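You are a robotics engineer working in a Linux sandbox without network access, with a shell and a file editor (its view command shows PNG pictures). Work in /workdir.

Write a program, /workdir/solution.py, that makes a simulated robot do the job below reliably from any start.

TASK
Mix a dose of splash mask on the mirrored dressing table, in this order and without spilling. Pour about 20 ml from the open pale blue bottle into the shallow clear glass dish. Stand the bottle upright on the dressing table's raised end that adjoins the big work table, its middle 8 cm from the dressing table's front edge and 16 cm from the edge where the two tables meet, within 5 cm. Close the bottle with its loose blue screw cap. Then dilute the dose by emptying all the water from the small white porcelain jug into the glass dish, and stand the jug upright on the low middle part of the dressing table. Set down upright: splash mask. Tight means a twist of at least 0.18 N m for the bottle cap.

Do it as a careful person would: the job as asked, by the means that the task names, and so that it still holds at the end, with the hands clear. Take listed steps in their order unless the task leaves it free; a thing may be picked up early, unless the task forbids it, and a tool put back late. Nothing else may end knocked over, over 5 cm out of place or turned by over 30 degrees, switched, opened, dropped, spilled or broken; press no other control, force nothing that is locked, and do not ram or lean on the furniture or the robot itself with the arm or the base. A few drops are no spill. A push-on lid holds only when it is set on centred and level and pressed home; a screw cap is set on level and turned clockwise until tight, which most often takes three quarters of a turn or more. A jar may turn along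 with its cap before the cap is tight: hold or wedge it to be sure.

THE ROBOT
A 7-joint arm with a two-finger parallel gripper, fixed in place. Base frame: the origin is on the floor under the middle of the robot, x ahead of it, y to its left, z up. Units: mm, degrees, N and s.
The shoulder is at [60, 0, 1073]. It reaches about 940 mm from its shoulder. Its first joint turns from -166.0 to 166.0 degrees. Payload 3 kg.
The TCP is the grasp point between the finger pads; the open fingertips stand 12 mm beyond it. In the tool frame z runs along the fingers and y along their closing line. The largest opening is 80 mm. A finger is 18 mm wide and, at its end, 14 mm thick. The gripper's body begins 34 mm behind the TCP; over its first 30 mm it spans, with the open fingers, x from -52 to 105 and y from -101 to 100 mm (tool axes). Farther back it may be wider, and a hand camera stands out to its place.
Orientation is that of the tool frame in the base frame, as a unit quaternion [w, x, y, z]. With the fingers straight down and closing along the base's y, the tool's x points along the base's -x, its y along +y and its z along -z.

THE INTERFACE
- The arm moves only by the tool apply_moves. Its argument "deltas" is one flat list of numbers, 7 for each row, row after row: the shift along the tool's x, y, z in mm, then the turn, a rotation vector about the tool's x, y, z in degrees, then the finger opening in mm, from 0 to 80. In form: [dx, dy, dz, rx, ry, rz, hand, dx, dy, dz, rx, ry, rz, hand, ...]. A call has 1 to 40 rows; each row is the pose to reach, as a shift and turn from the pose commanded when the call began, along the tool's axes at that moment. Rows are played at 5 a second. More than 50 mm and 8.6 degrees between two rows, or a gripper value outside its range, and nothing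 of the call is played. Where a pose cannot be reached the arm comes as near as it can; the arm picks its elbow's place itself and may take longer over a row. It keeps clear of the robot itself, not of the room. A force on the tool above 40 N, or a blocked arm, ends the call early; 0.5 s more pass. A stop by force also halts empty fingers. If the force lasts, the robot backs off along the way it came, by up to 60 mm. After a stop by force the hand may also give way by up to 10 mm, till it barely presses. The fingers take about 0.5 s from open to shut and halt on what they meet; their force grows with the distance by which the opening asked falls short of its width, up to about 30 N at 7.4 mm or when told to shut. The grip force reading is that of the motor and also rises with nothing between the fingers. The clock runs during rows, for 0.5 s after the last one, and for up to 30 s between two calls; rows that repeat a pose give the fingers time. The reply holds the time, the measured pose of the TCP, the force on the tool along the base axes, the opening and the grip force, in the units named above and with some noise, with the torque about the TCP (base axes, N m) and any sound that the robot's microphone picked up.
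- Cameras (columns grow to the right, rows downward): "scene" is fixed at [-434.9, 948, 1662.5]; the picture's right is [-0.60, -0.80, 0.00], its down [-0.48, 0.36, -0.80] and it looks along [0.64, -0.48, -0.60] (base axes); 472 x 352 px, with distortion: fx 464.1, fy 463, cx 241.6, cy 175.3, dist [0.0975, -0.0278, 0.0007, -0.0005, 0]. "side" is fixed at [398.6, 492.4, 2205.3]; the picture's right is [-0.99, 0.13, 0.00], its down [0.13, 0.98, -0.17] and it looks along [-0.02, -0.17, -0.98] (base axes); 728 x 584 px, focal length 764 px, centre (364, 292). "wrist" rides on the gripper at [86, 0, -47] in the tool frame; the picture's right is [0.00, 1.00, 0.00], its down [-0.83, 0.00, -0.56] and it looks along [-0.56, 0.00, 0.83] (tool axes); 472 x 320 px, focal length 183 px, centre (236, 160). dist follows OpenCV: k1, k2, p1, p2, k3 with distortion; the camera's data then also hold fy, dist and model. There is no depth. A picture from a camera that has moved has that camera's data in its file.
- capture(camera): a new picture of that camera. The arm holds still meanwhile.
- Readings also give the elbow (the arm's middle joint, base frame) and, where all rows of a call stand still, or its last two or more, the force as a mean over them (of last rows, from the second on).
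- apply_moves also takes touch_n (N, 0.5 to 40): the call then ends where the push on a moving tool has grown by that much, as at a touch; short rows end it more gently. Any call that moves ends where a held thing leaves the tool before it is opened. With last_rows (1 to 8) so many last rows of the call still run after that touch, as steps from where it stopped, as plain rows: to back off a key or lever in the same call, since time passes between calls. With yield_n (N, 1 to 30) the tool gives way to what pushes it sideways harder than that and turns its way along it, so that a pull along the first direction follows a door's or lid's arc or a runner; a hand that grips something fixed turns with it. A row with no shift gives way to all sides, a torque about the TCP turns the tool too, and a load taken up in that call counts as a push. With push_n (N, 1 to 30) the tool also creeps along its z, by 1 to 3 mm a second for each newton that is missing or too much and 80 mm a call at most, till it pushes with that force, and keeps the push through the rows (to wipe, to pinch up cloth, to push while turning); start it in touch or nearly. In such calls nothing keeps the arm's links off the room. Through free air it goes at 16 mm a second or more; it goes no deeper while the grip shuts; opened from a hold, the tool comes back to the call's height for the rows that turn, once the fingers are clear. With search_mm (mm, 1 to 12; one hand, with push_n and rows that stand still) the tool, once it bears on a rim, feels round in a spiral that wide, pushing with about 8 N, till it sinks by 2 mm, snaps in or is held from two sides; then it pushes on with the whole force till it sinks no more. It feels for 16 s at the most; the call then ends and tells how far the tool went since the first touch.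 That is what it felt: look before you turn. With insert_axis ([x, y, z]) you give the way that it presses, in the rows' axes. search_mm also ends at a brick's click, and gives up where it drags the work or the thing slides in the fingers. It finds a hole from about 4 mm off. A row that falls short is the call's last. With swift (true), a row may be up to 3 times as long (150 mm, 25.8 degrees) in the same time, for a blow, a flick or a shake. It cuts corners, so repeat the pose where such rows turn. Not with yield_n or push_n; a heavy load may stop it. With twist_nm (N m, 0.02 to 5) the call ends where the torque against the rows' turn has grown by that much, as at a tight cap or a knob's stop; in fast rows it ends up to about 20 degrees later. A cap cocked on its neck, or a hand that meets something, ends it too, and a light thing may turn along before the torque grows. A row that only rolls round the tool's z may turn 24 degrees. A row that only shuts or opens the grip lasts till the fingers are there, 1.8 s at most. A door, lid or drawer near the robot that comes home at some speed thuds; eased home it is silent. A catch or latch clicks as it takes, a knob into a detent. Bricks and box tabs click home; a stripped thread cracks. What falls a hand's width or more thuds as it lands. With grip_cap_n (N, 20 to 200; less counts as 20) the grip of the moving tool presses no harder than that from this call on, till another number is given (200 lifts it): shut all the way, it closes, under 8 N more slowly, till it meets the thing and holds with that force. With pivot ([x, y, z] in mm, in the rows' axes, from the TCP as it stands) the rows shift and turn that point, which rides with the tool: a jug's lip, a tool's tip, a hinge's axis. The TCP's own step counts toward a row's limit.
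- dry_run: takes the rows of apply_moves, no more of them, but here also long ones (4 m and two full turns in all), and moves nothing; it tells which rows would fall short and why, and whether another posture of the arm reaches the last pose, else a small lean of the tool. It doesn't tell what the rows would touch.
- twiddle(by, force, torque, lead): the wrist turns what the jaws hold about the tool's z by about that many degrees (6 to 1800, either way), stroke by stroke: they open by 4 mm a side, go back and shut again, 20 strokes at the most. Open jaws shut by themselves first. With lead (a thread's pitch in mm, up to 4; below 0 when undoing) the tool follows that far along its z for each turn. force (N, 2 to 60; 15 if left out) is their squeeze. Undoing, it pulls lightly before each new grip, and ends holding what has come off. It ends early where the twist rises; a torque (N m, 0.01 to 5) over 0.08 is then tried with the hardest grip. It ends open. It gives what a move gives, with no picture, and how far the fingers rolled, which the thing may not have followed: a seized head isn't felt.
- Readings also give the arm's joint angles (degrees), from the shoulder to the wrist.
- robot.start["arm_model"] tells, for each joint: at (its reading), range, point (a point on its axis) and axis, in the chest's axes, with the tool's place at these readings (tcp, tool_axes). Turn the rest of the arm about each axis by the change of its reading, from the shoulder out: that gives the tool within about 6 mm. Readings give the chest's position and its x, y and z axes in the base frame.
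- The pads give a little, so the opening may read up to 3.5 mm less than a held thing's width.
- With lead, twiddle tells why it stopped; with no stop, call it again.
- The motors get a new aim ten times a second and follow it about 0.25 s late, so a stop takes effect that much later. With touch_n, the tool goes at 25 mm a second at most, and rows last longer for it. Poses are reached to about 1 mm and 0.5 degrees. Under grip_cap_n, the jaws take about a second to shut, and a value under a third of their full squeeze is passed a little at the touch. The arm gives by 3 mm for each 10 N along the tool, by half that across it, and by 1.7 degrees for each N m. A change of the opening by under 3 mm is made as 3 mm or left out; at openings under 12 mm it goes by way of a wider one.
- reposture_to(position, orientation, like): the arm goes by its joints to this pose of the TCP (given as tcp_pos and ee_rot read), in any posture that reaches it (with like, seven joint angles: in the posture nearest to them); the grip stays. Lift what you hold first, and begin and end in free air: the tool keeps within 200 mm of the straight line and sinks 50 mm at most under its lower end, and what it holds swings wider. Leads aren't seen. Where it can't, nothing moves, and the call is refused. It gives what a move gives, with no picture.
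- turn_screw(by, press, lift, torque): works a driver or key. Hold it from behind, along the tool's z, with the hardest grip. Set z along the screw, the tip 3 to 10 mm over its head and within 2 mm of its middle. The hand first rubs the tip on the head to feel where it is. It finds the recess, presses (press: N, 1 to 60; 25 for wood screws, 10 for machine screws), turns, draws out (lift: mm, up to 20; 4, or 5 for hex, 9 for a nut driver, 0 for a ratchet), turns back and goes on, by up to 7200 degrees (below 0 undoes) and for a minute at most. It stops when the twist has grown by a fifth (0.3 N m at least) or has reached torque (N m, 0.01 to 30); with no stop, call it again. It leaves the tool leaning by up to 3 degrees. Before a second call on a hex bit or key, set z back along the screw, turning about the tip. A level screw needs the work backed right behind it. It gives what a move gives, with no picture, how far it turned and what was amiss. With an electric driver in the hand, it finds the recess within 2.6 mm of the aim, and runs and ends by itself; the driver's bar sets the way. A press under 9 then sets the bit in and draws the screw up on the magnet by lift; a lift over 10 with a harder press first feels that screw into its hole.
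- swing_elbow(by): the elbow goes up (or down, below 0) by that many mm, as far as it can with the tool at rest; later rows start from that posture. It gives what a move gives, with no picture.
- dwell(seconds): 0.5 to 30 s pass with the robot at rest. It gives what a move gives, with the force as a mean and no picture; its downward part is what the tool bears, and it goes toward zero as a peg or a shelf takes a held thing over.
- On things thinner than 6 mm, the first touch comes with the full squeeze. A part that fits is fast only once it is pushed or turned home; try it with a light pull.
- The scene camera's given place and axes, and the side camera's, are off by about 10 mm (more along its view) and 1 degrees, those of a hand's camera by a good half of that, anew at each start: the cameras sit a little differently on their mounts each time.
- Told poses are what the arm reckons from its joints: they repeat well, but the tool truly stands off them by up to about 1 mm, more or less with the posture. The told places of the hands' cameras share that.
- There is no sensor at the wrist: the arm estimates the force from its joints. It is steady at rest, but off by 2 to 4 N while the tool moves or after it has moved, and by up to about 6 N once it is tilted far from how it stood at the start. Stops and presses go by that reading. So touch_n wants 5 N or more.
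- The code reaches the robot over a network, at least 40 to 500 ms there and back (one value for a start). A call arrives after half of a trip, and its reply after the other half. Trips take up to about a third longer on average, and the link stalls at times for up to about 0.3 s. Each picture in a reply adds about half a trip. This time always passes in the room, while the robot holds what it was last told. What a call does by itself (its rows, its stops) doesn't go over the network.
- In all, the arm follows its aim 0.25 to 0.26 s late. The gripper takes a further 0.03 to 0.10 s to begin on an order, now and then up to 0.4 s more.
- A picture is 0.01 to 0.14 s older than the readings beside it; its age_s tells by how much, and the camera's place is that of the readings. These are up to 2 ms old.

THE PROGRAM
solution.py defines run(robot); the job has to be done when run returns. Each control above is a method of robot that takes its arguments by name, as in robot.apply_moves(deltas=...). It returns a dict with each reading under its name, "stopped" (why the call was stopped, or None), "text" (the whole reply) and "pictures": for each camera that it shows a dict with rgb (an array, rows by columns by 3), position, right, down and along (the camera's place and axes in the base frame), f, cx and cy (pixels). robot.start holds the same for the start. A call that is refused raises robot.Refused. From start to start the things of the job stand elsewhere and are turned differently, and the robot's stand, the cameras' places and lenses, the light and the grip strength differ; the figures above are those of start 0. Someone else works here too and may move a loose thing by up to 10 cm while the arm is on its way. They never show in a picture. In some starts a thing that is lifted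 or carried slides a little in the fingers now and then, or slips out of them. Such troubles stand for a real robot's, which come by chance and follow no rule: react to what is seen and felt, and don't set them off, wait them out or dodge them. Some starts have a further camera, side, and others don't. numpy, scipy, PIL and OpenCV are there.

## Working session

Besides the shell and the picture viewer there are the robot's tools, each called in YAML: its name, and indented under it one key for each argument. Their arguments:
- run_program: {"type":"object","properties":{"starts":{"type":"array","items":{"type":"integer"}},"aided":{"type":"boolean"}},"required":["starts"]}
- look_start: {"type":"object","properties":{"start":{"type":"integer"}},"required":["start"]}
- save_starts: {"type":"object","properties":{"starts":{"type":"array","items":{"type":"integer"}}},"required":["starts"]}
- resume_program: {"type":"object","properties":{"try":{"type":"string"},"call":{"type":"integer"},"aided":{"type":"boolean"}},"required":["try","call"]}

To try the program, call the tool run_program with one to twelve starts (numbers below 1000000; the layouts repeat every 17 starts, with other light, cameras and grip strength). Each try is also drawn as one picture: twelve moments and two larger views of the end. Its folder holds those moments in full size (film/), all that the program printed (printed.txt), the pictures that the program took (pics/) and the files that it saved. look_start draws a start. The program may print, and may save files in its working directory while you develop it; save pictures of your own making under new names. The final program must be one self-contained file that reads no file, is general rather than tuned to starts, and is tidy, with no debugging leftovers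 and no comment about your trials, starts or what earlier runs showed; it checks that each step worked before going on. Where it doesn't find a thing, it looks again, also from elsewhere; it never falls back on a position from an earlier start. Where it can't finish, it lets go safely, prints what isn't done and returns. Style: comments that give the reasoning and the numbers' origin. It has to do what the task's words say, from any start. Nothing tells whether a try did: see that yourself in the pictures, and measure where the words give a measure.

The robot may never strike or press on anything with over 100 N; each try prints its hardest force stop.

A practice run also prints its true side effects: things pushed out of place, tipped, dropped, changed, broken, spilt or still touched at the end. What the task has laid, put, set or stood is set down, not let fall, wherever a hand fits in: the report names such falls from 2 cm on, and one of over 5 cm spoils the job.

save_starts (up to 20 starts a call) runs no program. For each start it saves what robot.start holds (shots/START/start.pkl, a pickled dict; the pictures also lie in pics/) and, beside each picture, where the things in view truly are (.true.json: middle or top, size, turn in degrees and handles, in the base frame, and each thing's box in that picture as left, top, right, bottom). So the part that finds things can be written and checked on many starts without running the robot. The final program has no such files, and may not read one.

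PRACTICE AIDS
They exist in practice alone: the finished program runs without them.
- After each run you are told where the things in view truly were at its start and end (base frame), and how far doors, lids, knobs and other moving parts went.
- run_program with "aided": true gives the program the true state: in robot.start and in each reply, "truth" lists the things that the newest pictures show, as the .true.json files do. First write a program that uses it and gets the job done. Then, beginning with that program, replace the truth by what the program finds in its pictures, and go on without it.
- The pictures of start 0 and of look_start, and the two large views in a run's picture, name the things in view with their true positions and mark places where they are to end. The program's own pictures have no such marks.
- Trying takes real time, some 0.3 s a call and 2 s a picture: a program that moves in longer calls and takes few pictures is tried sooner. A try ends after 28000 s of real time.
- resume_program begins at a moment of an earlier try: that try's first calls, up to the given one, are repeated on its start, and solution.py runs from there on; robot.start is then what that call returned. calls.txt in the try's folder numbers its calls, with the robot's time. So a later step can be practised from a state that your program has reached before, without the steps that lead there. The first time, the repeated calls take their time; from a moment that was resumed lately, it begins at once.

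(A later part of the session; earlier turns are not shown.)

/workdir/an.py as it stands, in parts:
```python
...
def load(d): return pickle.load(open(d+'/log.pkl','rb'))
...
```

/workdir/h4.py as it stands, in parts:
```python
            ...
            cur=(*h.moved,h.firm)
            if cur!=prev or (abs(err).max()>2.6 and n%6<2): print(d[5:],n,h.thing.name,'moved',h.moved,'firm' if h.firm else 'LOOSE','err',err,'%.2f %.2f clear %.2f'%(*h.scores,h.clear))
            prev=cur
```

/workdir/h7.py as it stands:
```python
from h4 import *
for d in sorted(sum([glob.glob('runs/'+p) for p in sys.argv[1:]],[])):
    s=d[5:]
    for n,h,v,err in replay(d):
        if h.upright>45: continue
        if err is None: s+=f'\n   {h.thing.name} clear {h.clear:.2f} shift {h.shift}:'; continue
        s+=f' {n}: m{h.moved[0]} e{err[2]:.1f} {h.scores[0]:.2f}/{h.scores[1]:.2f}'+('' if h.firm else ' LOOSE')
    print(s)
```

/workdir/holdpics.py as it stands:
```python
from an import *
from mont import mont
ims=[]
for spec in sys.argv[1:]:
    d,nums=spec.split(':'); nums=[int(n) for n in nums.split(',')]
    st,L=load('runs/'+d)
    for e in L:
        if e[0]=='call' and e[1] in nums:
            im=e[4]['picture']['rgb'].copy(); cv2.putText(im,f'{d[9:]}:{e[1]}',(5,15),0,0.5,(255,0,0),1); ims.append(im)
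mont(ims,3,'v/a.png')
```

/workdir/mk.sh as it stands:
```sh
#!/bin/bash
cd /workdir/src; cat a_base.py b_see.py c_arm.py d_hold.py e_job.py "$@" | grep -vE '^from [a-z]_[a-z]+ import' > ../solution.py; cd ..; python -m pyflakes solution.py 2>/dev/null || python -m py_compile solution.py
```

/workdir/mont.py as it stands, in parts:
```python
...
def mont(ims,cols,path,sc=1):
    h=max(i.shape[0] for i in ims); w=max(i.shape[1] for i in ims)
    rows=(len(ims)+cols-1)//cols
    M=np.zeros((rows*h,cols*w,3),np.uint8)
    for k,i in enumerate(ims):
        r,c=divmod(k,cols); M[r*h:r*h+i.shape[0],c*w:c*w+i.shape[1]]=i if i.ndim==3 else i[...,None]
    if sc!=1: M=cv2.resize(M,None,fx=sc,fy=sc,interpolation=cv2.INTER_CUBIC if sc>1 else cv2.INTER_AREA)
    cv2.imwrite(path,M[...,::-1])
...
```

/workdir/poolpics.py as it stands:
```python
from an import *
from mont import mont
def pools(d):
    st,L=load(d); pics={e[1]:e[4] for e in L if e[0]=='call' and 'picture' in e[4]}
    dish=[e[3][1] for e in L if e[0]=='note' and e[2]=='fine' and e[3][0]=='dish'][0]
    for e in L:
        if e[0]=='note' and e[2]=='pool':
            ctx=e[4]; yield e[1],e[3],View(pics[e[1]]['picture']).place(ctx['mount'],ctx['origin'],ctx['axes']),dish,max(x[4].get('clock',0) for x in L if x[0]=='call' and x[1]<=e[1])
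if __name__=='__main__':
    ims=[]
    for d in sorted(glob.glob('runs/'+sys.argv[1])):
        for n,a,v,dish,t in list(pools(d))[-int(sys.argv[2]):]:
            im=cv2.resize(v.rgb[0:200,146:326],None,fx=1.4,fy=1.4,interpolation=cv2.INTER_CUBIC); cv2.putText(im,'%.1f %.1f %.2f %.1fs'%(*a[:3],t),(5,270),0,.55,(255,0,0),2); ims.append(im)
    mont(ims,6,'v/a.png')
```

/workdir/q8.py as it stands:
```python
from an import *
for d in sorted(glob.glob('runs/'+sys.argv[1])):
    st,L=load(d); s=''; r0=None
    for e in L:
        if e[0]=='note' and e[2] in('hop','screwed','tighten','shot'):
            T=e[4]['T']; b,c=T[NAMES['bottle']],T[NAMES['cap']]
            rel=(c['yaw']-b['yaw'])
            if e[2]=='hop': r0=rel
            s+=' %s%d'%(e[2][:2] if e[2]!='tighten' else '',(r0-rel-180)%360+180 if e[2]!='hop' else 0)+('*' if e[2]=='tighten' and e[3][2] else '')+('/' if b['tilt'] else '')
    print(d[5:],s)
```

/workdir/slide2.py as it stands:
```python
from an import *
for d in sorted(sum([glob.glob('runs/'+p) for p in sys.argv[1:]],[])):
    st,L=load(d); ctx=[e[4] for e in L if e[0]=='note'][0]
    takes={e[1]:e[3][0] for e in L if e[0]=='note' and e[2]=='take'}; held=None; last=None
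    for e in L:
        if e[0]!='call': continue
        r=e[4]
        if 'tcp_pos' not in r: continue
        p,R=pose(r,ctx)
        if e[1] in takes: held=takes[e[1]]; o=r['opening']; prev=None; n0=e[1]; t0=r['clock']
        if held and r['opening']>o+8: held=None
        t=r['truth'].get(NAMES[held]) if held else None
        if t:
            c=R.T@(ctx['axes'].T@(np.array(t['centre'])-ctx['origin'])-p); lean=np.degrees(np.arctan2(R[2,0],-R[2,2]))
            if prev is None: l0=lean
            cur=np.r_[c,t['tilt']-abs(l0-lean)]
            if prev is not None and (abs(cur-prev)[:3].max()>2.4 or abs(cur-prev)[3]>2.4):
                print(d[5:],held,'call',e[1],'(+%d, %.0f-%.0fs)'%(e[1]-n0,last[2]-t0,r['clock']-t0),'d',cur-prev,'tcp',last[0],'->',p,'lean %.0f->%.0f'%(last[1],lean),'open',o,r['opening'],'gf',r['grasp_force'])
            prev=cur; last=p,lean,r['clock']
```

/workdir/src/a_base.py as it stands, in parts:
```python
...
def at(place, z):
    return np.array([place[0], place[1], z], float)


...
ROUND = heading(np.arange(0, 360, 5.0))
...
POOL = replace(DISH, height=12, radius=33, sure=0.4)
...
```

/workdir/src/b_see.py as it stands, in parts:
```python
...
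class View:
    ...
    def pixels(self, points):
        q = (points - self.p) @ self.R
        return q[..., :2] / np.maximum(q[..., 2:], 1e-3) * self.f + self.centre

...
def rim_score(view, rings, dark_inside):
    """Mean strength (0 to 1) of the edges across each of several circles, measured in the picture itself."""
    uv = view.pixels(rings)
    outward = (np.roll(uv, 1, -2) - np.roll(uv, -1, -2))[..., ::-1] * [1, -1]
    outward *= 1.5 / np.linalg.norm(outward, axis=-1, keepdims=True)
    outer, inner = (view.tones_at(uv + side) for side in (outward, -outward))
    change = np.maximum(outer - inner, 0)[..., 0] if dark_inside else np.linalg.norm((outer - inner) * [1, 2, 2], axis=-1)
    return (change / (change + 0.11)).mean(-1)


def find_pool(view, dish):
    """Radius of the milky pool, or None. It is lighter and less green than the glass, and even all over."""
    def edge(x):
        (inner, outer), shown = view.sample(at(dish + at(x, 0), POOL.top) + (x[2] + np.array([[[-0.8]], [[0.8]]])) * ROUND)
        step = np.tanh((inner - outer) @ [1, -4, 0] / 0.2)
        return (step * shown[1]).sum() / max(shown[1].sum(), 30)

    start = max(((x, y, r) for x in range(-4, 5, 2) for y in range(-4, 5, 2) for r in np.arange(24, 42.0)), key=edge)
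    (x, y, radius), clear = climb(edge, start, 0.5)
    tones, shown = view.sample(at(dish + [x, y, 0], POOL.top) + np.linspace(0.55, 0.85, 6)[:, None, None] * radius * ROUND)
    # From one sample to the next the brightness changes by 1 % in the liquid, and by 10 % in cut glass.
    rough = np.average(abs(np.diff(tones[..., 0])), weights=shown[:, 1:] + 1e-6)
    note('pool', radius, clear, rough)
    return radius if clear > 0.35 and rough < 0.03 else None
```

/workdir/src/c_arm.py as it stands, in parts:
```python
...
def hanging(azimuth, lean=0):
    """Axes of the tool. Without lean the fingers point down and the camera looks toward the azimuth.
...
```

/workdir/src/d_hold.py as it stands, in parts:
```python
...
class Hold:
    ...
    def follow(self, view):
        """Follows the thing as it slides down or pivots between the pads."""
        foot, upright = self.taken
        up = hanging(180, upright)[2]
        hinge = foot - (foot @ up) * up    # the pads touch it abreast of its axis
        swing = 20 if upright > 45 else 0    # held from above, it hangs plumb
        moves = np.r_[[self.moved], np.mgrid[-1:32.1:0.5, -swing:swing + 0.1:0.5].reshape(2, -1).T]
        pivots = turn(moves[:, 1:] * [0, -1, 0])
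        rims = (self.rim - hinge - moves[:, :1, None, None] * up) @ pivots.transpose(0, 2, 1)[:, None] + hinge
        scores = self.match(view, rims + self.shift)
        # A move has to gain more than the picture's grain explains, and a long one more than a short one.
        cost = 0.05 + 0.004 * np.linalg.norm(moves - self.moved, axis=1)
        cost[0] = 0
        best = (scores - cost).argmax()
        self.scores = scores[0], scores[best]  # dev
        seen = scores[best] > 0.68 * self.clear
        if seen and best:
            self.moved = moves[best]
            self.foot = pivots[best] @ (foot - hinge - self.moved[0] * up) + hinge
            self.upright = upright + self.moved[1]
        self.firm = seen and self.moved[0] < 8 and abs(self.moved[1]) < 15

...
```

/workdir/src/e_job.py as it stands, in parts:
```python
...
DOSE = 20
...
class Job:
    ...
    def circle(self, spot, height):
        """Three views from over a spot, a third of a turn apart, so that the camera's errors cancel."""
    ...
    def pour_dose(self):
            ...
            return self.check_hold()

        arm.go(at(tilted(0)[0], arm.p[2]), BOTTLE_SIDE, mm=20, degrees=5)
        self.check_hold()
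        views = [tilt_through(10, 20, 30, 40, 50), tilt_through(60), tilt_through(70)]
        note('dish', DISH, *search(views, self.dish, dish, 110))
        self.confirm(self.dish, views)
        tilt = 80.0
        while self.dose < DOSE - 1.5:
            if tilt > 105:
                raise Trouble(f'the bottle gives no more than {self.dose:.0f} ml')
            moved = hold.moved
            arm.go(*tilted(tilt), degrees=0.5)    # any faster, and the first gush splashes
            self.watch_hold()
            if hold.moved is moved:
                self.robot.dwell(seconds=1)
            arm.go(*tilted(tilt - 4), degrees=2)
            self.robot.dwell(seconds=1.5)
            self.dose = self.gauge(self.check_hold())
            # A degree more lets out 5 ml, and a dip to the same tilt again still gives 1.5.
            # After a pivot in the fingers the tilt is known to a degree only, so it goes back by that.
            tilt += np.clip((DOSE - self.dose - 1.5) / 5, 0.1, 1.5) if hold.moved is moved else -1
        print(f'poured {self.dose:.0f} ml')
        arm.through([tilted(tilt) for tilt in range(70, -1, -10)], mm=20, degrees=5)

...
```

```bash
cd /workdir && python an.py '034*' pool | awk '/^==/{printf "\n%s",$2; next}{printf " | %s %s %s", $4,$5,$6}'; echo; python h7.py '034*' | cut -c1-170; python slide2.py '034*' | cut -c1-170; python q8.py '034*' | awk '{print $1,$2,$3,$4,$(NF-1),$NF}'
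```

```text
runs/034_start16 | 23.79 0.23 0.12 | 26.49 0.62 0.01 | 30.33 0.66 0.01 | 33.11 0.71 0.01
runs/034_start39 | 29.84 0.24 0.09 | 35.53 0.30 0.12 | 26.47 0.72 0.01 | 28.36 0.71 0.01 | 31.18 0.73 0.01 | 33.83 0.69 0.01 | 40.17 0.73 0.01
runs/034_start40 | 33.21 0.22 0.07 | 40.70 0.21 0.09 | 26.63 0.71 0.01 | 28.66 0.66 0.01 | 32.02 0.60 0.01 | 32.94 0.62 0.01 | 40.14 0.70 0.01
runs/034_start41 | 33.19 0.30 0.09 | 37.15 0.22 0.10 | 27.70 0.74 0.01 | 30.31 0.70 0.01 | 32.52 0.69 0.01 | 34.06 0.67 0.01 | 41.12 0.83 0.01
runs/034_start42 | 29.86 0.28 0.09 | 28.95 0.24 0.09 | 29.61 0.27 0.08 | 33.75 0.24 0.11 | 39.09 0.21 0.10 | 27.52 0.75 0.01 | 30.35 0.73 0.01 | 33.08 0.68 0.01 | 36.64 0.37 0.01
runs/034_start43 | 32.34 0.27 0.08 | 35.45 0.26 0.09 | 35.80 0.24 0.09 | 30.26 0.22 0.07 | 28.78 0.62 0.01 | 31.62 0.59 0.01 | 33.12 0.60 0.01 | 40.33 0.73 0.01
runs/034_start44 | 35.87 0.22 0.09 | 27.84 0.72 0.01 | 29.99 0.70 0.01 | 31.66 0.71 0.01 | 33.93 0.75 0.01 | 40.39 0.64 0.01
runs/034_start45 | 35.68 0.25 0.09 | 38.40 0.24 0.10 | 30.54 0.23 0.08 | 23.56 0.25 0.07 | 24.02 0.21 0.09 | 27.76 0.70 0.00 | 30.97 0.68 0.00 | 30.97 0.69 0.00 | 33.33 0.61 0.00 | 40.47 0.70 0.00
runs/034_start46 | 32.12 0.25 0.09 | 32.26 0.24 0.09 | 39.72 0.25 0.09 | 37.47 0.23 0.10 | 23.90 0.35 0.15 | 27.76 0.79 0.01 | 29.94 0.66 0.01 | 31.53 0.65 0.01 | 33.46 0.65 0.01 | 39.66 0.74 0.01
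runs/034_start47 | 32.69 0.27 0.09 | 32.64 0.26 0.08 | 32.79 0.23 0.09 | 32.78 0.21 0.08 | 27.02 0.66 0.01 | 29.87 0.70 0.01 | 32.57 0.64 0.01 | 33.75 0.62 0.01 | 40.38 0.66 0.01
runs/034_start48 | 36.27 0.25 0.10 | 38.09 0.28 0.08 | 39.99 0.20 0.08 | 34.19 0.23 0.09 | 23.34 0.30 0.03 | 28.72 0.62 0.01 | 31.79 0.63 0.01 | 34.47 0.66 0.01 | 40.88 0.64 0.01
runs/034_start49 | 33.74 0.25 0.07 | 33.56 0.22 0.07 | 36.65 0.23 0.09 | 33.23 0.22 0.07 | 30.97 0.23 0.08 | 27.17 0.72 0.01 | 30.37 0.63 0.01 | 32.93 0.62 0.01 | 38.45 0.44 0.01
034_start40 bottle call 92 (+45, 83-84s) d [ 0.3 -0.6  0.1 -2.5] tcp [  46.3 -283.7  833.6] -> [  46.3 -283.1  838.7] lean -11->-8 open 40.9 40.8 gf 19.9
034_start40 bottle call 97 (+50, 93-96s) d [ 0.4  0.3 -0.1 -6.1] tcp [  77.  -314.3  894.8] -> [  77.3 -314.2  918.4] lean 72->68 open 40.9 40.8 gf 19.7
034_start40 jug call 308 (+24, 39-43s) d [-0.5 -0.1  0.   3.3] tcp [  85.6 -330.7  851.4] -> [  86.5 -337.5  865. ] lean -61->-71 open 27.5 27.2 gf 18.9
034_start40 jug call 316 (+32, 57-61s) d [  0.    0.4  -0.3 -10.4] tcp [  97.5 -395.4  874.6] -> [ 123.1 -542.5  869. ] lean 43->83 open 27.5 27.2 gf 19.4
034_start44 jug call 269 (+6, 8-12s) d [0.3 0.1 0.5 4.6] tcp [ 108.6 -468.2  876.9] -> [  86.4 -341.2  861.9] lean 58->23 open 27.4 27.0 gf 32.6
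034_start44 jug call 295 (+32, 60-64s) d [-0.6  0.3 -0.4 -9.5] tcp [  96.1 -397.   874.2] -> [ 122.  -544.1  867.9] lean 44->84 open 27.4 26.6 gf 32.8
034_start45 bottle call 99 (+54, 99-103s) d [-2.2  0.4 -0.4 -2.9] tcp [  29.8 -295.   832.9] -> [  30.1 -294.8  827.6] lean -10->-15 open 41.3 40.8 gf 32.7
034_start45 jug call 264 (+4, 2-6s) d [-7.6 -0.5 10.1 -0. ] tcp [ 189.6 -645.3  840.4] -> [  77.4 -655.2  840.5] lean 0->0 open 36.4 36.4 gf 33.2
034_start45 jug call 324 (+32, 58-62s) d [-0.   0.2 -1.8  3.7] tcp [  80.2 -407.   874.3] -> [ 105.5 -552.8  868.7] lean 39->78 open 27.3 27.0 gf 32.1
034_start45 jug call 326 (+34, 62-65s) d [ 0.2  0.3 -0.8  2.9] tcp [ 105.5 -552.8  868.7] -> [  76.2 -646.8  869.3] lean 78->78 open 27.3 27.0 gf 33.0
034_start45 jug call 328 (+36, 65-68s) d [ 0.4 -1.   0.5 -7.7] tcp [  76.2 -646.8  869.3] -> [  76.3 -646.8  845.9] lean 78->82 open 27.3 27.0 gf 33.2
034_start46 bottle call 101 (+54, 79-82s) d [-2.9  0.1  0.8 -0.4] tcp [  50.2 -293.7  835.2] -> [  51.1 -294.5  827.8] lean -6->-11 open 41.4 40.9 gf 36.8
034_start46 bottle call 112 (+65, 94-100s) d [-0.5 -0.4 -0.8 -2.9] tcp [  52.4 -295.8  835.3] -> [  79.3 -323.2  900.2] lean -9->77 open 41.4 40.8 gf 37.5
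034_start46 jug call 303 (+8, 9-11s) d [ 0.6 -0.4  0.3  3. ] tcp [  90.  -350.1  860.6] -> [  81.4 -303.2  847.8] lean 23->3 open 27.4 27.2 gf 36.3
034_start46 jug call 331 (+36, 52-54s) d [ 0.5 -0.1 -0.  -8.1] tcp [  76.9 -650.7  868.9] -> [  75.9 -650.3  844.2] lean 81->85 open 27.4 26.6 gf 34.5
034_start47 jug call 275 (+4, 2-5s) d [ 0.7 -0.7  9.9  2. ] tcp [  72.7 -782.1  839.8] -> [  78.2 -654.8  840.7] lean 0->0 open 36.4 36.4 gf 37.7
034_start47 jug call 300 (+4, 2-6s) d [ 0.6  0.2 -0.9  3.5] tcp [  74.6 -645.8  853.2] -> [  94.3 -468.1  875.9] lean 78->58 open 27.4 27.2 gf 38.0
034_start47 jug call 328 (+32, 46-50s) d [-0.3  0.5 -0.1 -8.4] tcp [  81.6 -396.7  873.7] -> [ 108.5 -543.3  867.7] lean 42->83 open 27.4 27.0 gf 37.6
034_start16    034_start16  034_start16
034_start39 ho0 sc235 sc337 350 sh350
034_start40 ho0/ sc237 sc338 352 sh352
034_start41 ho0 sc234 sc337 352 sh352
034_start42 ho0 sc236 sc337 351 sh351
034_start43 ho0 sc237 sc337 351 sh350
034_start44 ho0 sc238 sc337 350 sh351
034_start45 ho0/ sc236 sc336 351 sh350
034_start46 ho0 sc239 sc337 351 sh352
034_start47 ho0 ho0 sc229 351 sh351
034_start48 ho0/ sc236 sc335 352 sh351
034_start49 ho0 sc237 sc337 350 sh351Traceback (most recent call last):
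  File "/workdir/h7.py", line 4, in <module>
    for n,h,v,err in replay(d):
                     ~~~~~~^^^
  File "/workdir/h4.py", line 18, in replay
    hold=Hold(TH[name],NS(lean=lean,reply=reply(e[1]),p=p,R=R,look=lambda:v0,measured=lambda:(p,R)),fine.get(name,c) if apart(fine.get(name,c),c)<4 else c)
  File "/workdir/src/d_hold.py", line 30, in __init__
    self.thing, self.azimuth, self.upright, self.opening = thing, arm.azimuth, arm.lean, arm.reply['opening']
                                                                  ^^^^^^^^^^^
AttributeError: 'types.SimpleNamespace' object has no attribute 'azimuth'
```

```bash
cd /workdir && sed -i 's/NS(lean=lean,/NS(lean=lean,azimuth=0,/' h4.py && python an.py '034_start16' hold | grep cap | cut -c1-120 | head -4; python h4.py '034*' | cut -c1-120; python an.py '034*' hop touched | awk '/^==/{printf "\n%s",$2; next}{printf " | %s", substr($0,index($0,$3))}'
```

```text
131 244s hold cap true-belief [ 0.4 -0.6 -0. ] tilt 0 belief 0.3 open 24.8 [0. 0.] [0.42 0.42] 0.41
133 248s hold cap true-belief [  0.6  -0.1 -21.6] tilt 0 belief 0.3 open 24.8 [21.5  0. ] [0.41 0.56] 0.41
135 250s hold cap true-belief [  0.6  -0.1 -21.7] tilt 0 belief 0.3 open 24.8 [21.5  0. ] [0.56 0.56] 0.41
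160 293s hold cap true-belief [-0.2  0.1 -0.1] tilt 0 belief 0.4 open 24.8 [0. 0.] [0.38 0.38] 0.39
034_start16 133 cap moved [21.5  0. ] LOOSE err [  0.6  -0.1 -21.6  -0.2] 0.41 0.57 clear 0.41
034_start16 162 cap moved [20.  0.] LOOSE err [ -0.2   0.4 -20.1  -0.2] 0.37 0.57 clear 0.40
034_start16 189 cap moved [20.  0.] LOOSE err [  0.1  -0.4 -19.9   0.8] 0.40 0.57 clear 0.43
034_start16 218 cap moved [20.5  0. ] LOOSE err [  0.    0.5 -21.2  -0.4] 0.40 0.56 clear 0.42
034_start39 289 jug moved [0. 0.] firm err [ 6.7  0.8 -0.2  0.9] 0.68 0.68 clear 0.71
034_start40 94 bottle moved [ 0.5 -3. ] firm err [ 0.4 -0.2 -0.6  0.3] 0.39 0.65 clear 0.69
034_start40 96 bottle moved [ 1.  -7.5] firm err [ 0.1  0.8 -0.4 -1.2] 0.33 0.64 clear 0.69
034_start40 264 jug moved [0. 0.] firm err [-5.5  0.6  0.8 -0.1] 0.63 0.63 clear 0.68
034_start40 295 jug moved [-0.5  2. ] firm err [-0.6  0.2  0.4 -0.2] 0.67 0.73 clear 0.70
034_start40 309 jug moved [0. 6.] firm err [-0.5  0.2  1.5 -0.6] 0.60 0.68 clear 0.70
034_start41 235 jug moved [0. 0.] firm err [-6.3 -0.8  0.1 -0.1] 0.72 0.72 clear 0.76
034_start43 105 bottle moved [1. 0.] firm err [ 1.2  0.2 -0.1 -0.2] 0.60 0.67 clear 0.71
034_start43 241 jug moved [0. 0.] firm err [ 5.9 -0.1  0.5  0. ] 0.67 0.67 clear 0.67
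034_start44 270 jug moved [-1.  6.] firm err [-0.7  0.4  1.8 -1.4] 0.50 0.67 clear 0.72
034_start44 282 jug moved [-1.  6.] firm err [-1.2  0.4  3.  -1.4] 0.69 0.69 clear 0.72
034_start45 100 bottle moved [ 3. -4.] firm err [-0.3  0.4 -2.   1. ] 0.32 0.67 clear 0.72
034_start45 266 jug moved [5. 0.] firm err [-1.3 -0.   5.7 -0.2] 0.43 0.68 clear 0.64
034_start45 325 jug moved [0.  4.5] firm err [-0.4  0.3  0.7 -0.5] 0.58 0.70 clear 0.71
034_start46 52 bottle moved [0.5 2. ] firm err [ 0.4 -0.   1.5 -0.7] 0.47 0.74 clear 0.76
034_start46 54 bottle moved [2.5 4. ] firm err [ 0.2 -0.4  2.6 -1.8] 0.69 0.77 clear 0.76
034_start46 102 bottle moved [5.5 2. ] firm err [ 0.9  0.1  1.2 -1.3] 0.36 0.72 clear 0.76
034_start46 270 jug moved [0. 0.] firm err [ 6.3 -0.3 -0.9 -0.2] 0.80 0.80 clear 0.77
034_start46 304 jug moved [-0.5  3. ] firm err [ 0.3  0.1  2.4 -0.2] 0.66 0.75 clear 0.75
034_start46 328 jug moved [-1. 11.] firm err [-0.9 -0.5  3.5 -1.4] 0.52 0.75 clear 0.75
034_start46 330 jug moved [-1. 11.] firm err [-0.7 -0.2  3.1 -1.4] 0.74 0.74 clear 0.75
034_start47 108 bottle moved [1.5 0. ] firm err [0.1 0.1 1.1 0.9] 0.52 0.67 clear 0.68
034_start47 277 jug moved [9.5 0. ] LOOSE err [ 6.7 -1.5  0.4  0.7] 0.47 0.66 clear 0.65
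034_start47 301 jug moved [-0.5  4.5] firm err [-0.8  0.5  0.7 -0.1] 0.50 0.63 clear 0.69
034_start48 152 cap moved [-0.5  0. ] firm err [ 0.4 -0.2 -0.1 -0.6] 0.56 0.65 clear 0.66
034_start49 240 jug moved [0. 0.] firm err [-5.7  0.3 -0.4  0.6] 0.68 0.68 clear 0.72

runs/034_start16 | touched -0.40 | touched -21.60 | touched -28.30 | touched -20.30 | touched -20.70
runs/034_start39 | touched 0.20 | hop [0. 0. 0.] [  0.5   0.3 -12.8] | touched -0.40 | touched 0.80
runs/034_start40 | touched 0.20 | hop [0. 0. 0.] [  0.4  -0.5 -13.7] | touched 0.10 | touched 0.77
runs/034_start41 | touched 0.40 | hop [0. 0. 0.] [ -0.1   0.3 -13.2] | touched -0.10 | touched 1.10
runs/034_start42 | touched -0.70 | hop [0. 0. 0.] [  0.1  -0.3 -13.2] | touched 0.20 | touched 0.40
runs/034_start43 | touched 0.10 | hop [0. 0. 0.] [  0.3  -1.  -13.1] | touched 0.30 | touched 0.60
runs/034_start44 | touched 0.70 | hop [0. 0. 0.] [  0.3   0.1 -13. ] | touched 0.30 | touched 2.14
runs/034_start45 | touched -0.40 | hop [0. 0. 0.] [ -0.2   0.2 -13.5] | touched 5.60 | touched 5.60 | touched 5.60 | touched 1.76
runs/034_start46 | touched 0.00 | hop [0. 0. 0.] [ -0.3   0.2 -13.4] | touched -1.20 | touched 3.18
runs/034_start47 | touched 0.20 | hop [0. 0. 0.] [ 0.3 -0.1 -0.5] | hop [1.1 0.  0. ] [  0.4  -0.4 -12.7] | touched 0.90 | touched 1.13
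runs/034_start48 | touched 1.10 | hop [0. 0. 0.] [  0.2   0.4 -13.2] | touched 0.20 | touched 0.60
runs/034_start49 | touched -1.40 | hop [0. 0. 0.] [ -0.   -0.4 -13. ] | touched 0.20 | touched 0.70
```

```bash
cd /workdir && cat > dips.py <<'E'
from an import *
G=(24, 27, 30.8, 33.2, 35, 41), (3, 6.5, 13.3, 20, 25, 50)
for d in sorted(sum([glob.glob('runs/'+p) for p in sys.argv[1:]],[])):
    st,L=load(d); s=d[5:]; holds=[]; clock={}; c=0
    for e in L:
        if e[0]=='call': c=e[4].get('clock',c); clock[e[1]]=c; continue
        if e[2]=='hold' and e[3][0]['thing']=='bottle':
            h,_,p,R=e[3][:4]; A=hanging(180,h['upright']).T
            holds.append((np.degrees(np.arccos((R@A)[2,2])),e[1],h['upright']))
        if e[2]=='hold' and e[3][0]['thing']=='cap': break
        if e[2]=='pool':
            a=e[3]; r,ok=(a[1],a[2]>.4) if len(a)==4 else (a[0],a[1]>.35 and a[2]<.03)
            n=holds[-2][1]
            if ok: s+=' | %.1f°>%.1f'%(holds[-2][0],np.interp(r,*G))+('*' if holds[-1][2]!=holds[-3][2] else '')
            else: last=holds[-2][0]; s=d[5:]+' %.1f'%last
    print(s,' t=%.1f'%(clock[n+1]-clock[n-1]))
E
python dips.py '031*' '032*' '033*' '034*'; python holdpics.py 034_start16:129,131,133
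```

```text
031_start14 80.0 | 81.6°>6.5 | 82.8°>11.5 | 84.4°>18.0 | 84.5°>20.8  t=2.6
031_start3 82.7 | 84.1°>6.7 | 85.8°>13.3 | 86.8°>19.8  t=2.9
032_start1 83.0 | 84.6°>6.6 | 86.0°>11.8 | 87.6°>18.5  t=2.4
032_start14 81.1 | 82.7°>10.2 | 80.6°>10.1* | 85.8°>28.2  t=2.1
032_start15 81.3 | 82.6°>6.1 | 84.3°>11.3 | 85.8°>18.2 | 85.8°>20.9  t=1.7
032_start16  t=4.4
033_start16 79.9 | 81.5°>6.0 | 83.0°>8.5 | 84.8°>14.4 | 85.6°>19.7  t=2.5
033_start34 82.6 | 84.5°>7.0 | 85.7°>12.3 | 87.0°>16.8 | 87.2°>18.9  t=2.6
033_start35 83.1 | 84.3°>3.0 | 86.2°>10.9 | 87.4°>16.3 | 88.1°>20.4  t=2.0
033_start36 81.3 | 83.1°>6.4 | 84.5°>11.7 | 85.8°>16.8 | 86.0°>19.1  t=2.1
033_start37 81.8 | 83.1°>6.7 | 84.8°>11.5 | 85.9°>17.5 | 86.3°>21.3  t=2.0
033_start38 84.5 | 86.0°>7.6 | 87.8°>13.3 | 88.5°>17.6 | 88.8°>21.8  t=1.9
034_start16 80.2 | 81.7°>5.9 | 83.1°>12.5 | 84.6°>19.8  t=2.4
034_start39 81.7 | 83.1°>5.9 | 84.6°>8.9 | 86.3°>14.4 | 86.9°>21.8  t=2.4
034_start40 81.4 | 83.3°>6.1 | 84.5°>9.5 | 86.1°>16.7 | 86.1°>19.3*  t=2.6
034_start41 81.4 | 83.0°>7.7 | 84.4°>12.4 | 85.7°>18.1 | 86.0°>22.4  t=2.1
034_start42 86.0 | 87.2°>7.4 | 88.9°>12.5 | 90.1°>19.7  t=1.9
034_start43 84.6 | 86.1°>9.7 | 87.5°>15.6 | 88.1°>19.8  t=2.0
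034_start44 80.0 | 81.3°>8.0 | 83.1°>11.8 | 84.2°>15.7 | 84.6°>22.0  t=2.7
034_start45 85.7 | 87.6°>7.9 | 88.8°>13.8 | 85.9°>13.8* | 88.8°>20.4  t=2.7
034_start46 85.9 | 87.4°>7.9 | 88.9°>11.8 | 88.5°>15.3* | 89.4°>20.7  t=1.8
034_start47 84.4 | 86.1°>6.5 | 87.6°>11.6 | 89.0°>18.3 | 89.0°>21.5  t=1.8
034_start48 85.8 | 87.5°>9.6 | 88.9°>16.1 | 89.4°>23.5  t=2.2
034_start49 85.9 | 87.1°>6.8 | 88.9°>12.5 | 89.9°>19.3  t=1.8
```

View /workdir/v/a.png

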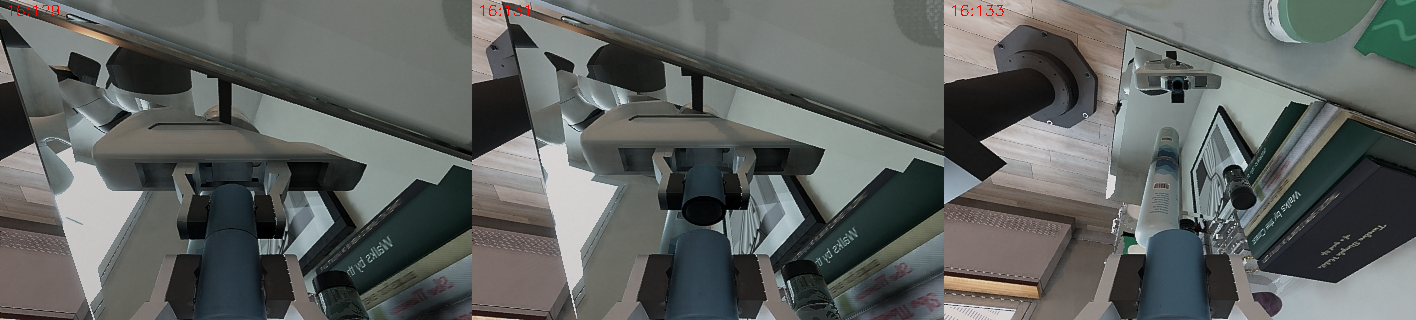

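```bash
cd /workdir && python - <<'E'
from poolpics import *
ims=[]
for d in ['034_start42','034_start49','034_start44','034_start41','033_start38','034_start46']:
    n,a,v,dish,t=list(pools('runs/'+d))[-1]
    im=v.rgb.copy()
    for p in v.pixels(at(dish,POOL.top)+a[0 if len(a)==3 else 1]*ROUND[::3]): cv2.circle(im,tuple(np.round(p).astype(int)),1,(255,0,0),-1)
    cv2.putText(im,d[9:],(5,16),0,.55,(255,0,0),2); ims.append(im)
mont(ims,3,'v/a.png')
E
```

```text
(no output)
```

View /workdir/v/a.png

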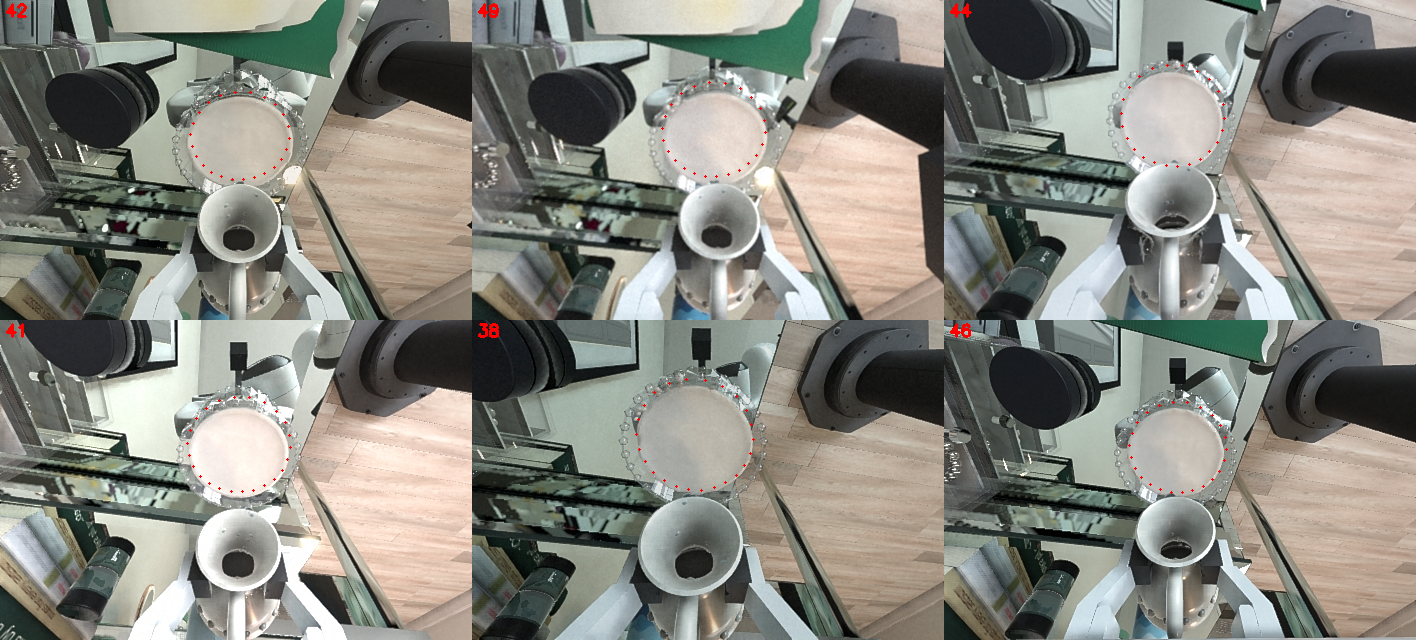

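```bash
cd /workdir && python - <<'E'
p='src/b_see.py'; s=open(p).read()
s=s.replace("    start = max(((x, y, r) for x in range(-4, 5, 2) for y in range(-4, 5, 2) for r in np.arange(24, 42.0)), key=edge)",
"    # As its level rises, the pool seems to shift away from the camera.\n    start = max(((x, y, r) for x in range(-8, 9, 2) for y in range(-8, 9, 2) for r in np.arange(24, 44.0)), key=edge)")
s=s.replace('''    return (change / (change + 0.11)).mean(-1)
''','''    shown = uv[..., 1] < len(view.rgb) - 3
    return (shown * change / (change + 0.11)).sum(-1) / np.maximum(shown.sum(-1), len(ROUND) / 2)
''')
open(p,'w').write(s)
p='src/d_hold.py'; s=open(p).read()
s=s.replace('''        foot, upright = self.taken
        up =''','''        if self.clear < 0.55:    # a camera that sits far forward has a rim held from above out of its picture
            return
        foot, upright = self.taken
        up =''')
open(p,'w').write(s)
p='src/e_job.py'; s=open(p).read()
s=s.replace("while self.dose < DOSE - 1.5:","while self.dose < DOSE - 2:").replace("(DOSE - self.dose - 1.5) / 5","(DOSE - self.dose - 2.5) / 5").replace("still gives 1.5.","still gives 2.5.")
open(p,'w').write(s)
p='h4.py'; s=open(p).read()
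s=s.replace("(*h.scores,h.clear)","(*getattr(h,'scores',(0,0)),h.clear)")
open(p,'w').write(s)
E
cat > p11.py <<'E'
from poolpics import *
import b_see,time
got=[]
b_see.note=lambda *a: got.append(a)
for d in sorted(sum([glob.glob('runs/'+p) for p in sys.argv[1:]],[])):
    s=d[5:]
    for n,a,v,dish,t in pools(d):
        t0=time.time(); r=b_see.find_pool(v,dish); old=a[0 if len(a)==3 else 1]; g=got[-1]
        if r is None: s+=' -(%.2f %.2f)'%g[2:]
        else: s+=' %.1f'%r+('' if abs(r-old)<.15 else '[was %.1f, %.2f]'%(old,g[2]))
    print(s,'%.2fs'%(time.time()-t0))
E
(python p11.py '033*' '034*' > /tmp/p11.txt &); python h4.py '033*' '034*' '032*' | grep -v 'moved .0. 0.' | cut -c1-120; cat /tmp/p11.txt
```

```text
032_start14 76 bottle moved [-1. -4.] firm err [-1.4  0.2 -0.3  0.9] 0.38 0.65 clear 0.70
032_start14 256 jug moved [-1.  7.] firm err [-1.3  0.4  4.  -4.8] 0.47 0.64 clear 0.72
032_start14 258 jug moved [-1.  7.] firm err [-1.3 -0.4  4.5 -4.3] 0.64 0.64 clear 0.72
032_start14 264 jug moved [-1.  7.] firm err [-1.4 -0.2  4.5 -4.4] 0.69 0.69 clear 0.72
032_start14 270 jug moved [-1.  7.] firm err [-0.9  0.2  4.3 -4.9] 0.63 0.63 clear 0.72
032_start14 276 jug moved [-1.  7.] firm err [-0.8 -0.1  3.1 -0.6] 0.63 0.63 clear 0.72
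032_start15 249 jug moved [10.  0.] LOOSE err [-5.8 -0.2  0.8  0.7] 0.40 0.70 clear 0.67
032_start15 252 jug moved [10.  0.] LOOSE err [-5.7  0.1  0.9 -0.2] 0.68 0.68 clear 0.67
032_start15 258 jug moved [10.  0.] LOOSE err [-5.9  0.2  0.8 -0.2] 0.70 0.70 clear 0.67
032_start15 310 jug moved [0. 4.] firm err [-0.4 -0.3  1.1 -0.9] 0.56 0.66 clear 0.73
033_start35 52 bottle moved [ 0.5 -0.5] firm err [-0.2  0.2 -1.6  0.2] 0.59 0.68 clear 0.71
033_start35 56 bottle moved [2.  1.5] firm err [ 1.2  0.8 -0.6 -1.1] 0.53 0.69 clear 0.71
033_start35 137 cap moved [3.5 0. ] firm err [-0.5  0.3 -0.4 -0.1] 0.50 0.70 clear 0.68
033_start35 263 jug moved [-1.  3.] firm err [-0.7 -0.3  0.9 -1.3] 0.59 0.71 clear 0.71
033_start36 142 cap moved [-1.  0.] firm err [ 0.1 -1.   0.9 -0.2] 0.59 0.66 clear 0.66
033_start38 106 bottle moved [ 0.  -0.5] firm err [-0.4  0.1  0.1 -0.5] 0.61 0.67 clear 0.72
034_start39 140 cap moved [-1.  0.] firm err [-0.3  0.6  1.4 -0.3] 0.56 0.69 clear 0.63
034_start40 94 bottle moved [ 0.5 -3. ] firm err [ 0.4 -0.2 -0.6  0.3] 0.39 0.65 clear 0.69
034_start40 96 bottle moved [ 1.  -7.5] firm err [ 0.1  0.8 -0.4 -1.2] 0.33 0.64 clear 0.69
034_start40 295 jug moved [-0.5  2. ] firm err [-0.6  0.2  0.4 -0.2] 0.67 0.73 clear 0.70
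034_start40 309 jug moved [0. 6.] firm err [-0.5  0.2  1.5 -0.6] 0.60 0.68 clear 0.70
034_start43 105 bottle moved [1. 0.] firm err [ 1.2  0.2 -0.1 -0.2] 0.60 0.67 clear 0.71
034_start44 270 jug moved [-1.  6.] firm err [-0.7  0.4  1.8 -1.4] 0.50 0.67 clear 0.72
034_start44 282 jug moved [-1.  6.] firm err [-1.2  0.4  3.  -1.4] 0.69 0.69 clear 0.72
034_start45 100 bottle moved [ 3. -4.] firm err [-0.3  0.4 -2.   1. ] 0.32 0.67 clear 0.72
034_start45 266 jug moved [5. 0.] firm err [-1.3 -0.   5.7 -0.2] 0.43 0.68 clear 0.64
034_start45 325 jug moved [0.  4.5] firm err [-0.4  0.3  0.7 -0.5] 0.58 0.70 clear 0.71
034_start46 52 bottle moved [0.5 2. ] firm err [ 0.4 -0.   1.5 -0.7] 0.47 0.74 clear 0.76
034_start46 54 bottle moved [2.5 4. ] firm err [ 0.2 -0.4  2.6 -1.8] 0.69 0.77 clear 0.76
034_start46 102 bottle moved [5.5 2. ] firm err [ 0.9  0.1  1.2 -1.3] 0.36 0.72 clear 0.76
034_start46 304 jug moved [-0.5  3. ] firm err [ 0.3  0.1  2.4 -0.2] 0.66 0.75 clear 0.75
034_start46 328 jug moved [-1. 11.] firm err [-0.9 -0.5  3.5 -1.4] 0.52 0.75 clear 0.75
034_start46 330 jug moved [-1. 11.] firm err [-0.7 -0.2  3.1 -1.4] 0.74 0.74 clear 0.75
034_start47 108 bottle moved [1.5 0. ] firm err [0.1 0.1 1.1 0.9] 0.52 0.67 clear 0.68
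034_start47 277 jug moved [9.5 0. ] LOOSE err [ 6.7 -1.5  0.4  0.7] 0.47 0.66 clear 0.65
034_start47 301 jug moved [-0.5  4.5] firm err [-0.8  0.5  0.7 -0.1] 0.50 0.63 clear 0.69
034_start48 152 cap moved [-0.5  0. ] firm err [ 0.4 -0.2 -0.1 -0.6] 0.56 0.65 clear 0.66
033_start16 -(0.25 0.12) 26.6 28.1 31.2 33.1 0.06s
033_start34 -(0.30 0.09) -(0.30 0.09) -(0.25 0.08) 27.3 30.3 32.1 32.8 39.9 0.06s
033_start35 -(0.32 0.10) -(0.28 0.10) -(0.32 0.11) -(0.42 0.04) 29.5 31.9 33.4 40.1 0.07s
033_start36 -(0.27 0.08) -(0.32 0.08) 26.9 29.9 32.0 32.9 39.8 0.06s
033_start37 -(0.27 0.10) -(0.38 0.08) 27.1 29.8 32.3 33.7 40.1 0.06s
033_start38 -(0.25 0.08) -(0.20 0.08) -(0.20 0.10) -(0.23 0.10) 27.6 30.8 32.3 33.8 40.6 0.06s
034_start16 -(0.34 0.12) 26.5 30.3 33.1 0.06s
034_start39 -(0.29 0.09) -(0.25 0.11) 26.5 28.4 31.2 33.8 40.6[was 40.2, 0.73] 0.07s
034_start40 -(0.22 0.07) -(0.21 0.09) 26.6 28.7 32.0 32.9 40.2 0.06s
034_start41 -(0.28 0.09) -(0.34 0.10) 27.7 30.3 32.5 34.1 41.1 0.07s
034_start42 -(0.28 0.09) -(0.26 0.10) -(0.27 0.08) -(0.24 0.11) -(0.28 0.11) 27.5 30.4 33.1 40.0[was 36.6, 0.67] 0.06s
034_start43 -(0.27 0.08) -(0.22 0.08) -(0.26 0.08) -(0.24 0.06) 28.8 31.6 33.1 40.3 0.06s
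034_start44 -(0.23 0.07) 27.8 30.0 31.7 33.9 40.4 0.07s
034_start45 -(0.22 0.09) -(0.23 0.09) -(0.24 0.08) -(0.25 0.07) -(0.29 0.09) 27.8 31.0 31.0 33.3 40.5 0.06s
034_start46 -(0.25 0.09) -(0.29 0.08) -(0.34 0.08) -(0.29 0.08) -(0.37 0.13) 27.8 29.9 31.5 33.5 39.7 0.06s
034_start47 -(0.27 0.09) -(0.26 0.08) -(0.25 0.11) -(0.26 0.11) 27.0 29.9 32.6 33.7 40.4 0.06s
034_start48 -(0.37 0.09) -(0.32 0.08) -(0.28 0.08) -(0.24 0.09) -(0.35 0.04) 28.7 31.8 34.5 40.9 0.06s
034_start49 -(0.25 0.07) -(0.26 0.08) -(0.34 0.08) -(0.30 0.07) -(0.31 0.08) 27.2 30.4 32.9 40.3[was 38.5, 0.62] 0.06s
```

```bash
cd /workdir && ./mk.sh z_dev.py && python - <<'E'
from an import *
for d in sorted(glob.glob('runs/034*')+glob.glob('runs/033*')):
    st,L=load(d); calls={e[1]:e[4] for e in L if e[0]=='call'}
    ns=[e[1] for e in L if e[0]=='note' and e[2]=='tighten']
    if not ns: continue
    sh=[e[1] for e in L if e[0]=='note' and e[2]=='shot'][0]
    tz=np.array([calls[n]['ft_torque'][2] for n in ns]); fz=np.array([calls[n]['force'][2] for n in ns])
    free=[calls[n] for n in (sh-1,) ]
    n0=ns[0]
    while calls[n0]['force'][2]>8: n0-=1
    print(d[5:],'tz last10 %.3f +- %.3f max %.2f'%(tz[-10:].mean(),tz[-10:].std(),abs(tz).max()),'before %.2f after %.2f'%(calls[n0]['ft_torque'][2],calls[sh-1]['ft_torque'][2]),'fz %.1f max %.1f'%(fz[-10:].mean(),fz.max()),'free fz %.1f %.1f'%(calls[n0]['force'][2],calls[sh-1]['force'][2]))
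E
```

```text
033_start34 tz last10 0.175 +- 0.097 max 0.33 before 0.22 after 0.01 fz 38.1 max 39.9 free fz 6.1 0.3
033_start35 tz last10 0.185 +- 0.100 max 0.36 before -0.01 after -0.14 fz 38.1 max 40.0 free fz 4.2 -0.4
033_start36 tz last10 0.210 +- 0.075 max 0.33 before 0.06 after 0.02 fz 38.3 max 39.9 free fz 2.4 -1.1
033_start37 tz last10 0.186 +- 0.080 max 0.35 before 0.09 after -0.21 fz 37.4 max 38.9 free fz 3.1 -0.6
033_start38 tz last10 0.250 +- 0.057 max 0.46 before 0.15 after 0.06 fz 35.5 max 38.0 free fz 2.5 -0.5
034_start39 tz last10 0.128 +- 0.166 max 0.45 before -0.12 after -0.04 fz 35.6 max 37.5 free fz 2.4 -1.0
034_start40 tz last10 0.156 +- 0.071 max 0.30 before 0.09 after -0.15 fz 35.7 max 38.3 free fz 3.5 -3.3
034_start41 tz last10 0.164 +- 0.087 max 0.30 before 0.02 after 0.00 fz 38.0 max 39.5 free fz 3.5 -1.3
034_start42 tz last10 0.284 +- 0.054 max 0.50 before 0.26 after -0.01 fz 36.3 max 37.8 free fz 2.0 -0.1
034_start43 tz last10 0.193 +- 0.071 max 0.42 before 0.26 after 0.22 fz 26.0 max 39.5 free fz 2.6 0.8
034_start44 tz last10 0.224 +- 0.112 max 0.46 before 0.05 after -0.04 fz 36.5 max 39.8 free fz 4.0 0.9
034_start45 tz last10 0.306 +- 0.061 max 0.39 before 0.28 after 0.26 fz 36.5 max 38.6 free fz 4.3 -0.1
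034_start46 tz last10 0.200 +- 0.100 max 0.54 before 0.17 after 0.11 fz 37.1 max 38.8 free fz 3.9 -0.5
034_start47 tz last10 0.173 +- 0.056 max 0.30 before 0.05 after -0.02 fz 36.1 max 37.8 free fz 3.0 -1.5
034_start48 tz last10 0.162 +- 0.058 max 0.31 before 0.05 after -0.07 fz 38.1 max 40.5 free fz 2.7 0.6
034_start49 tz last10 0.087 +- 0.095 max 0.22 before -0.01 after -0.09 fz 37.8 max 40.2 free fz 3.3 0.5
```

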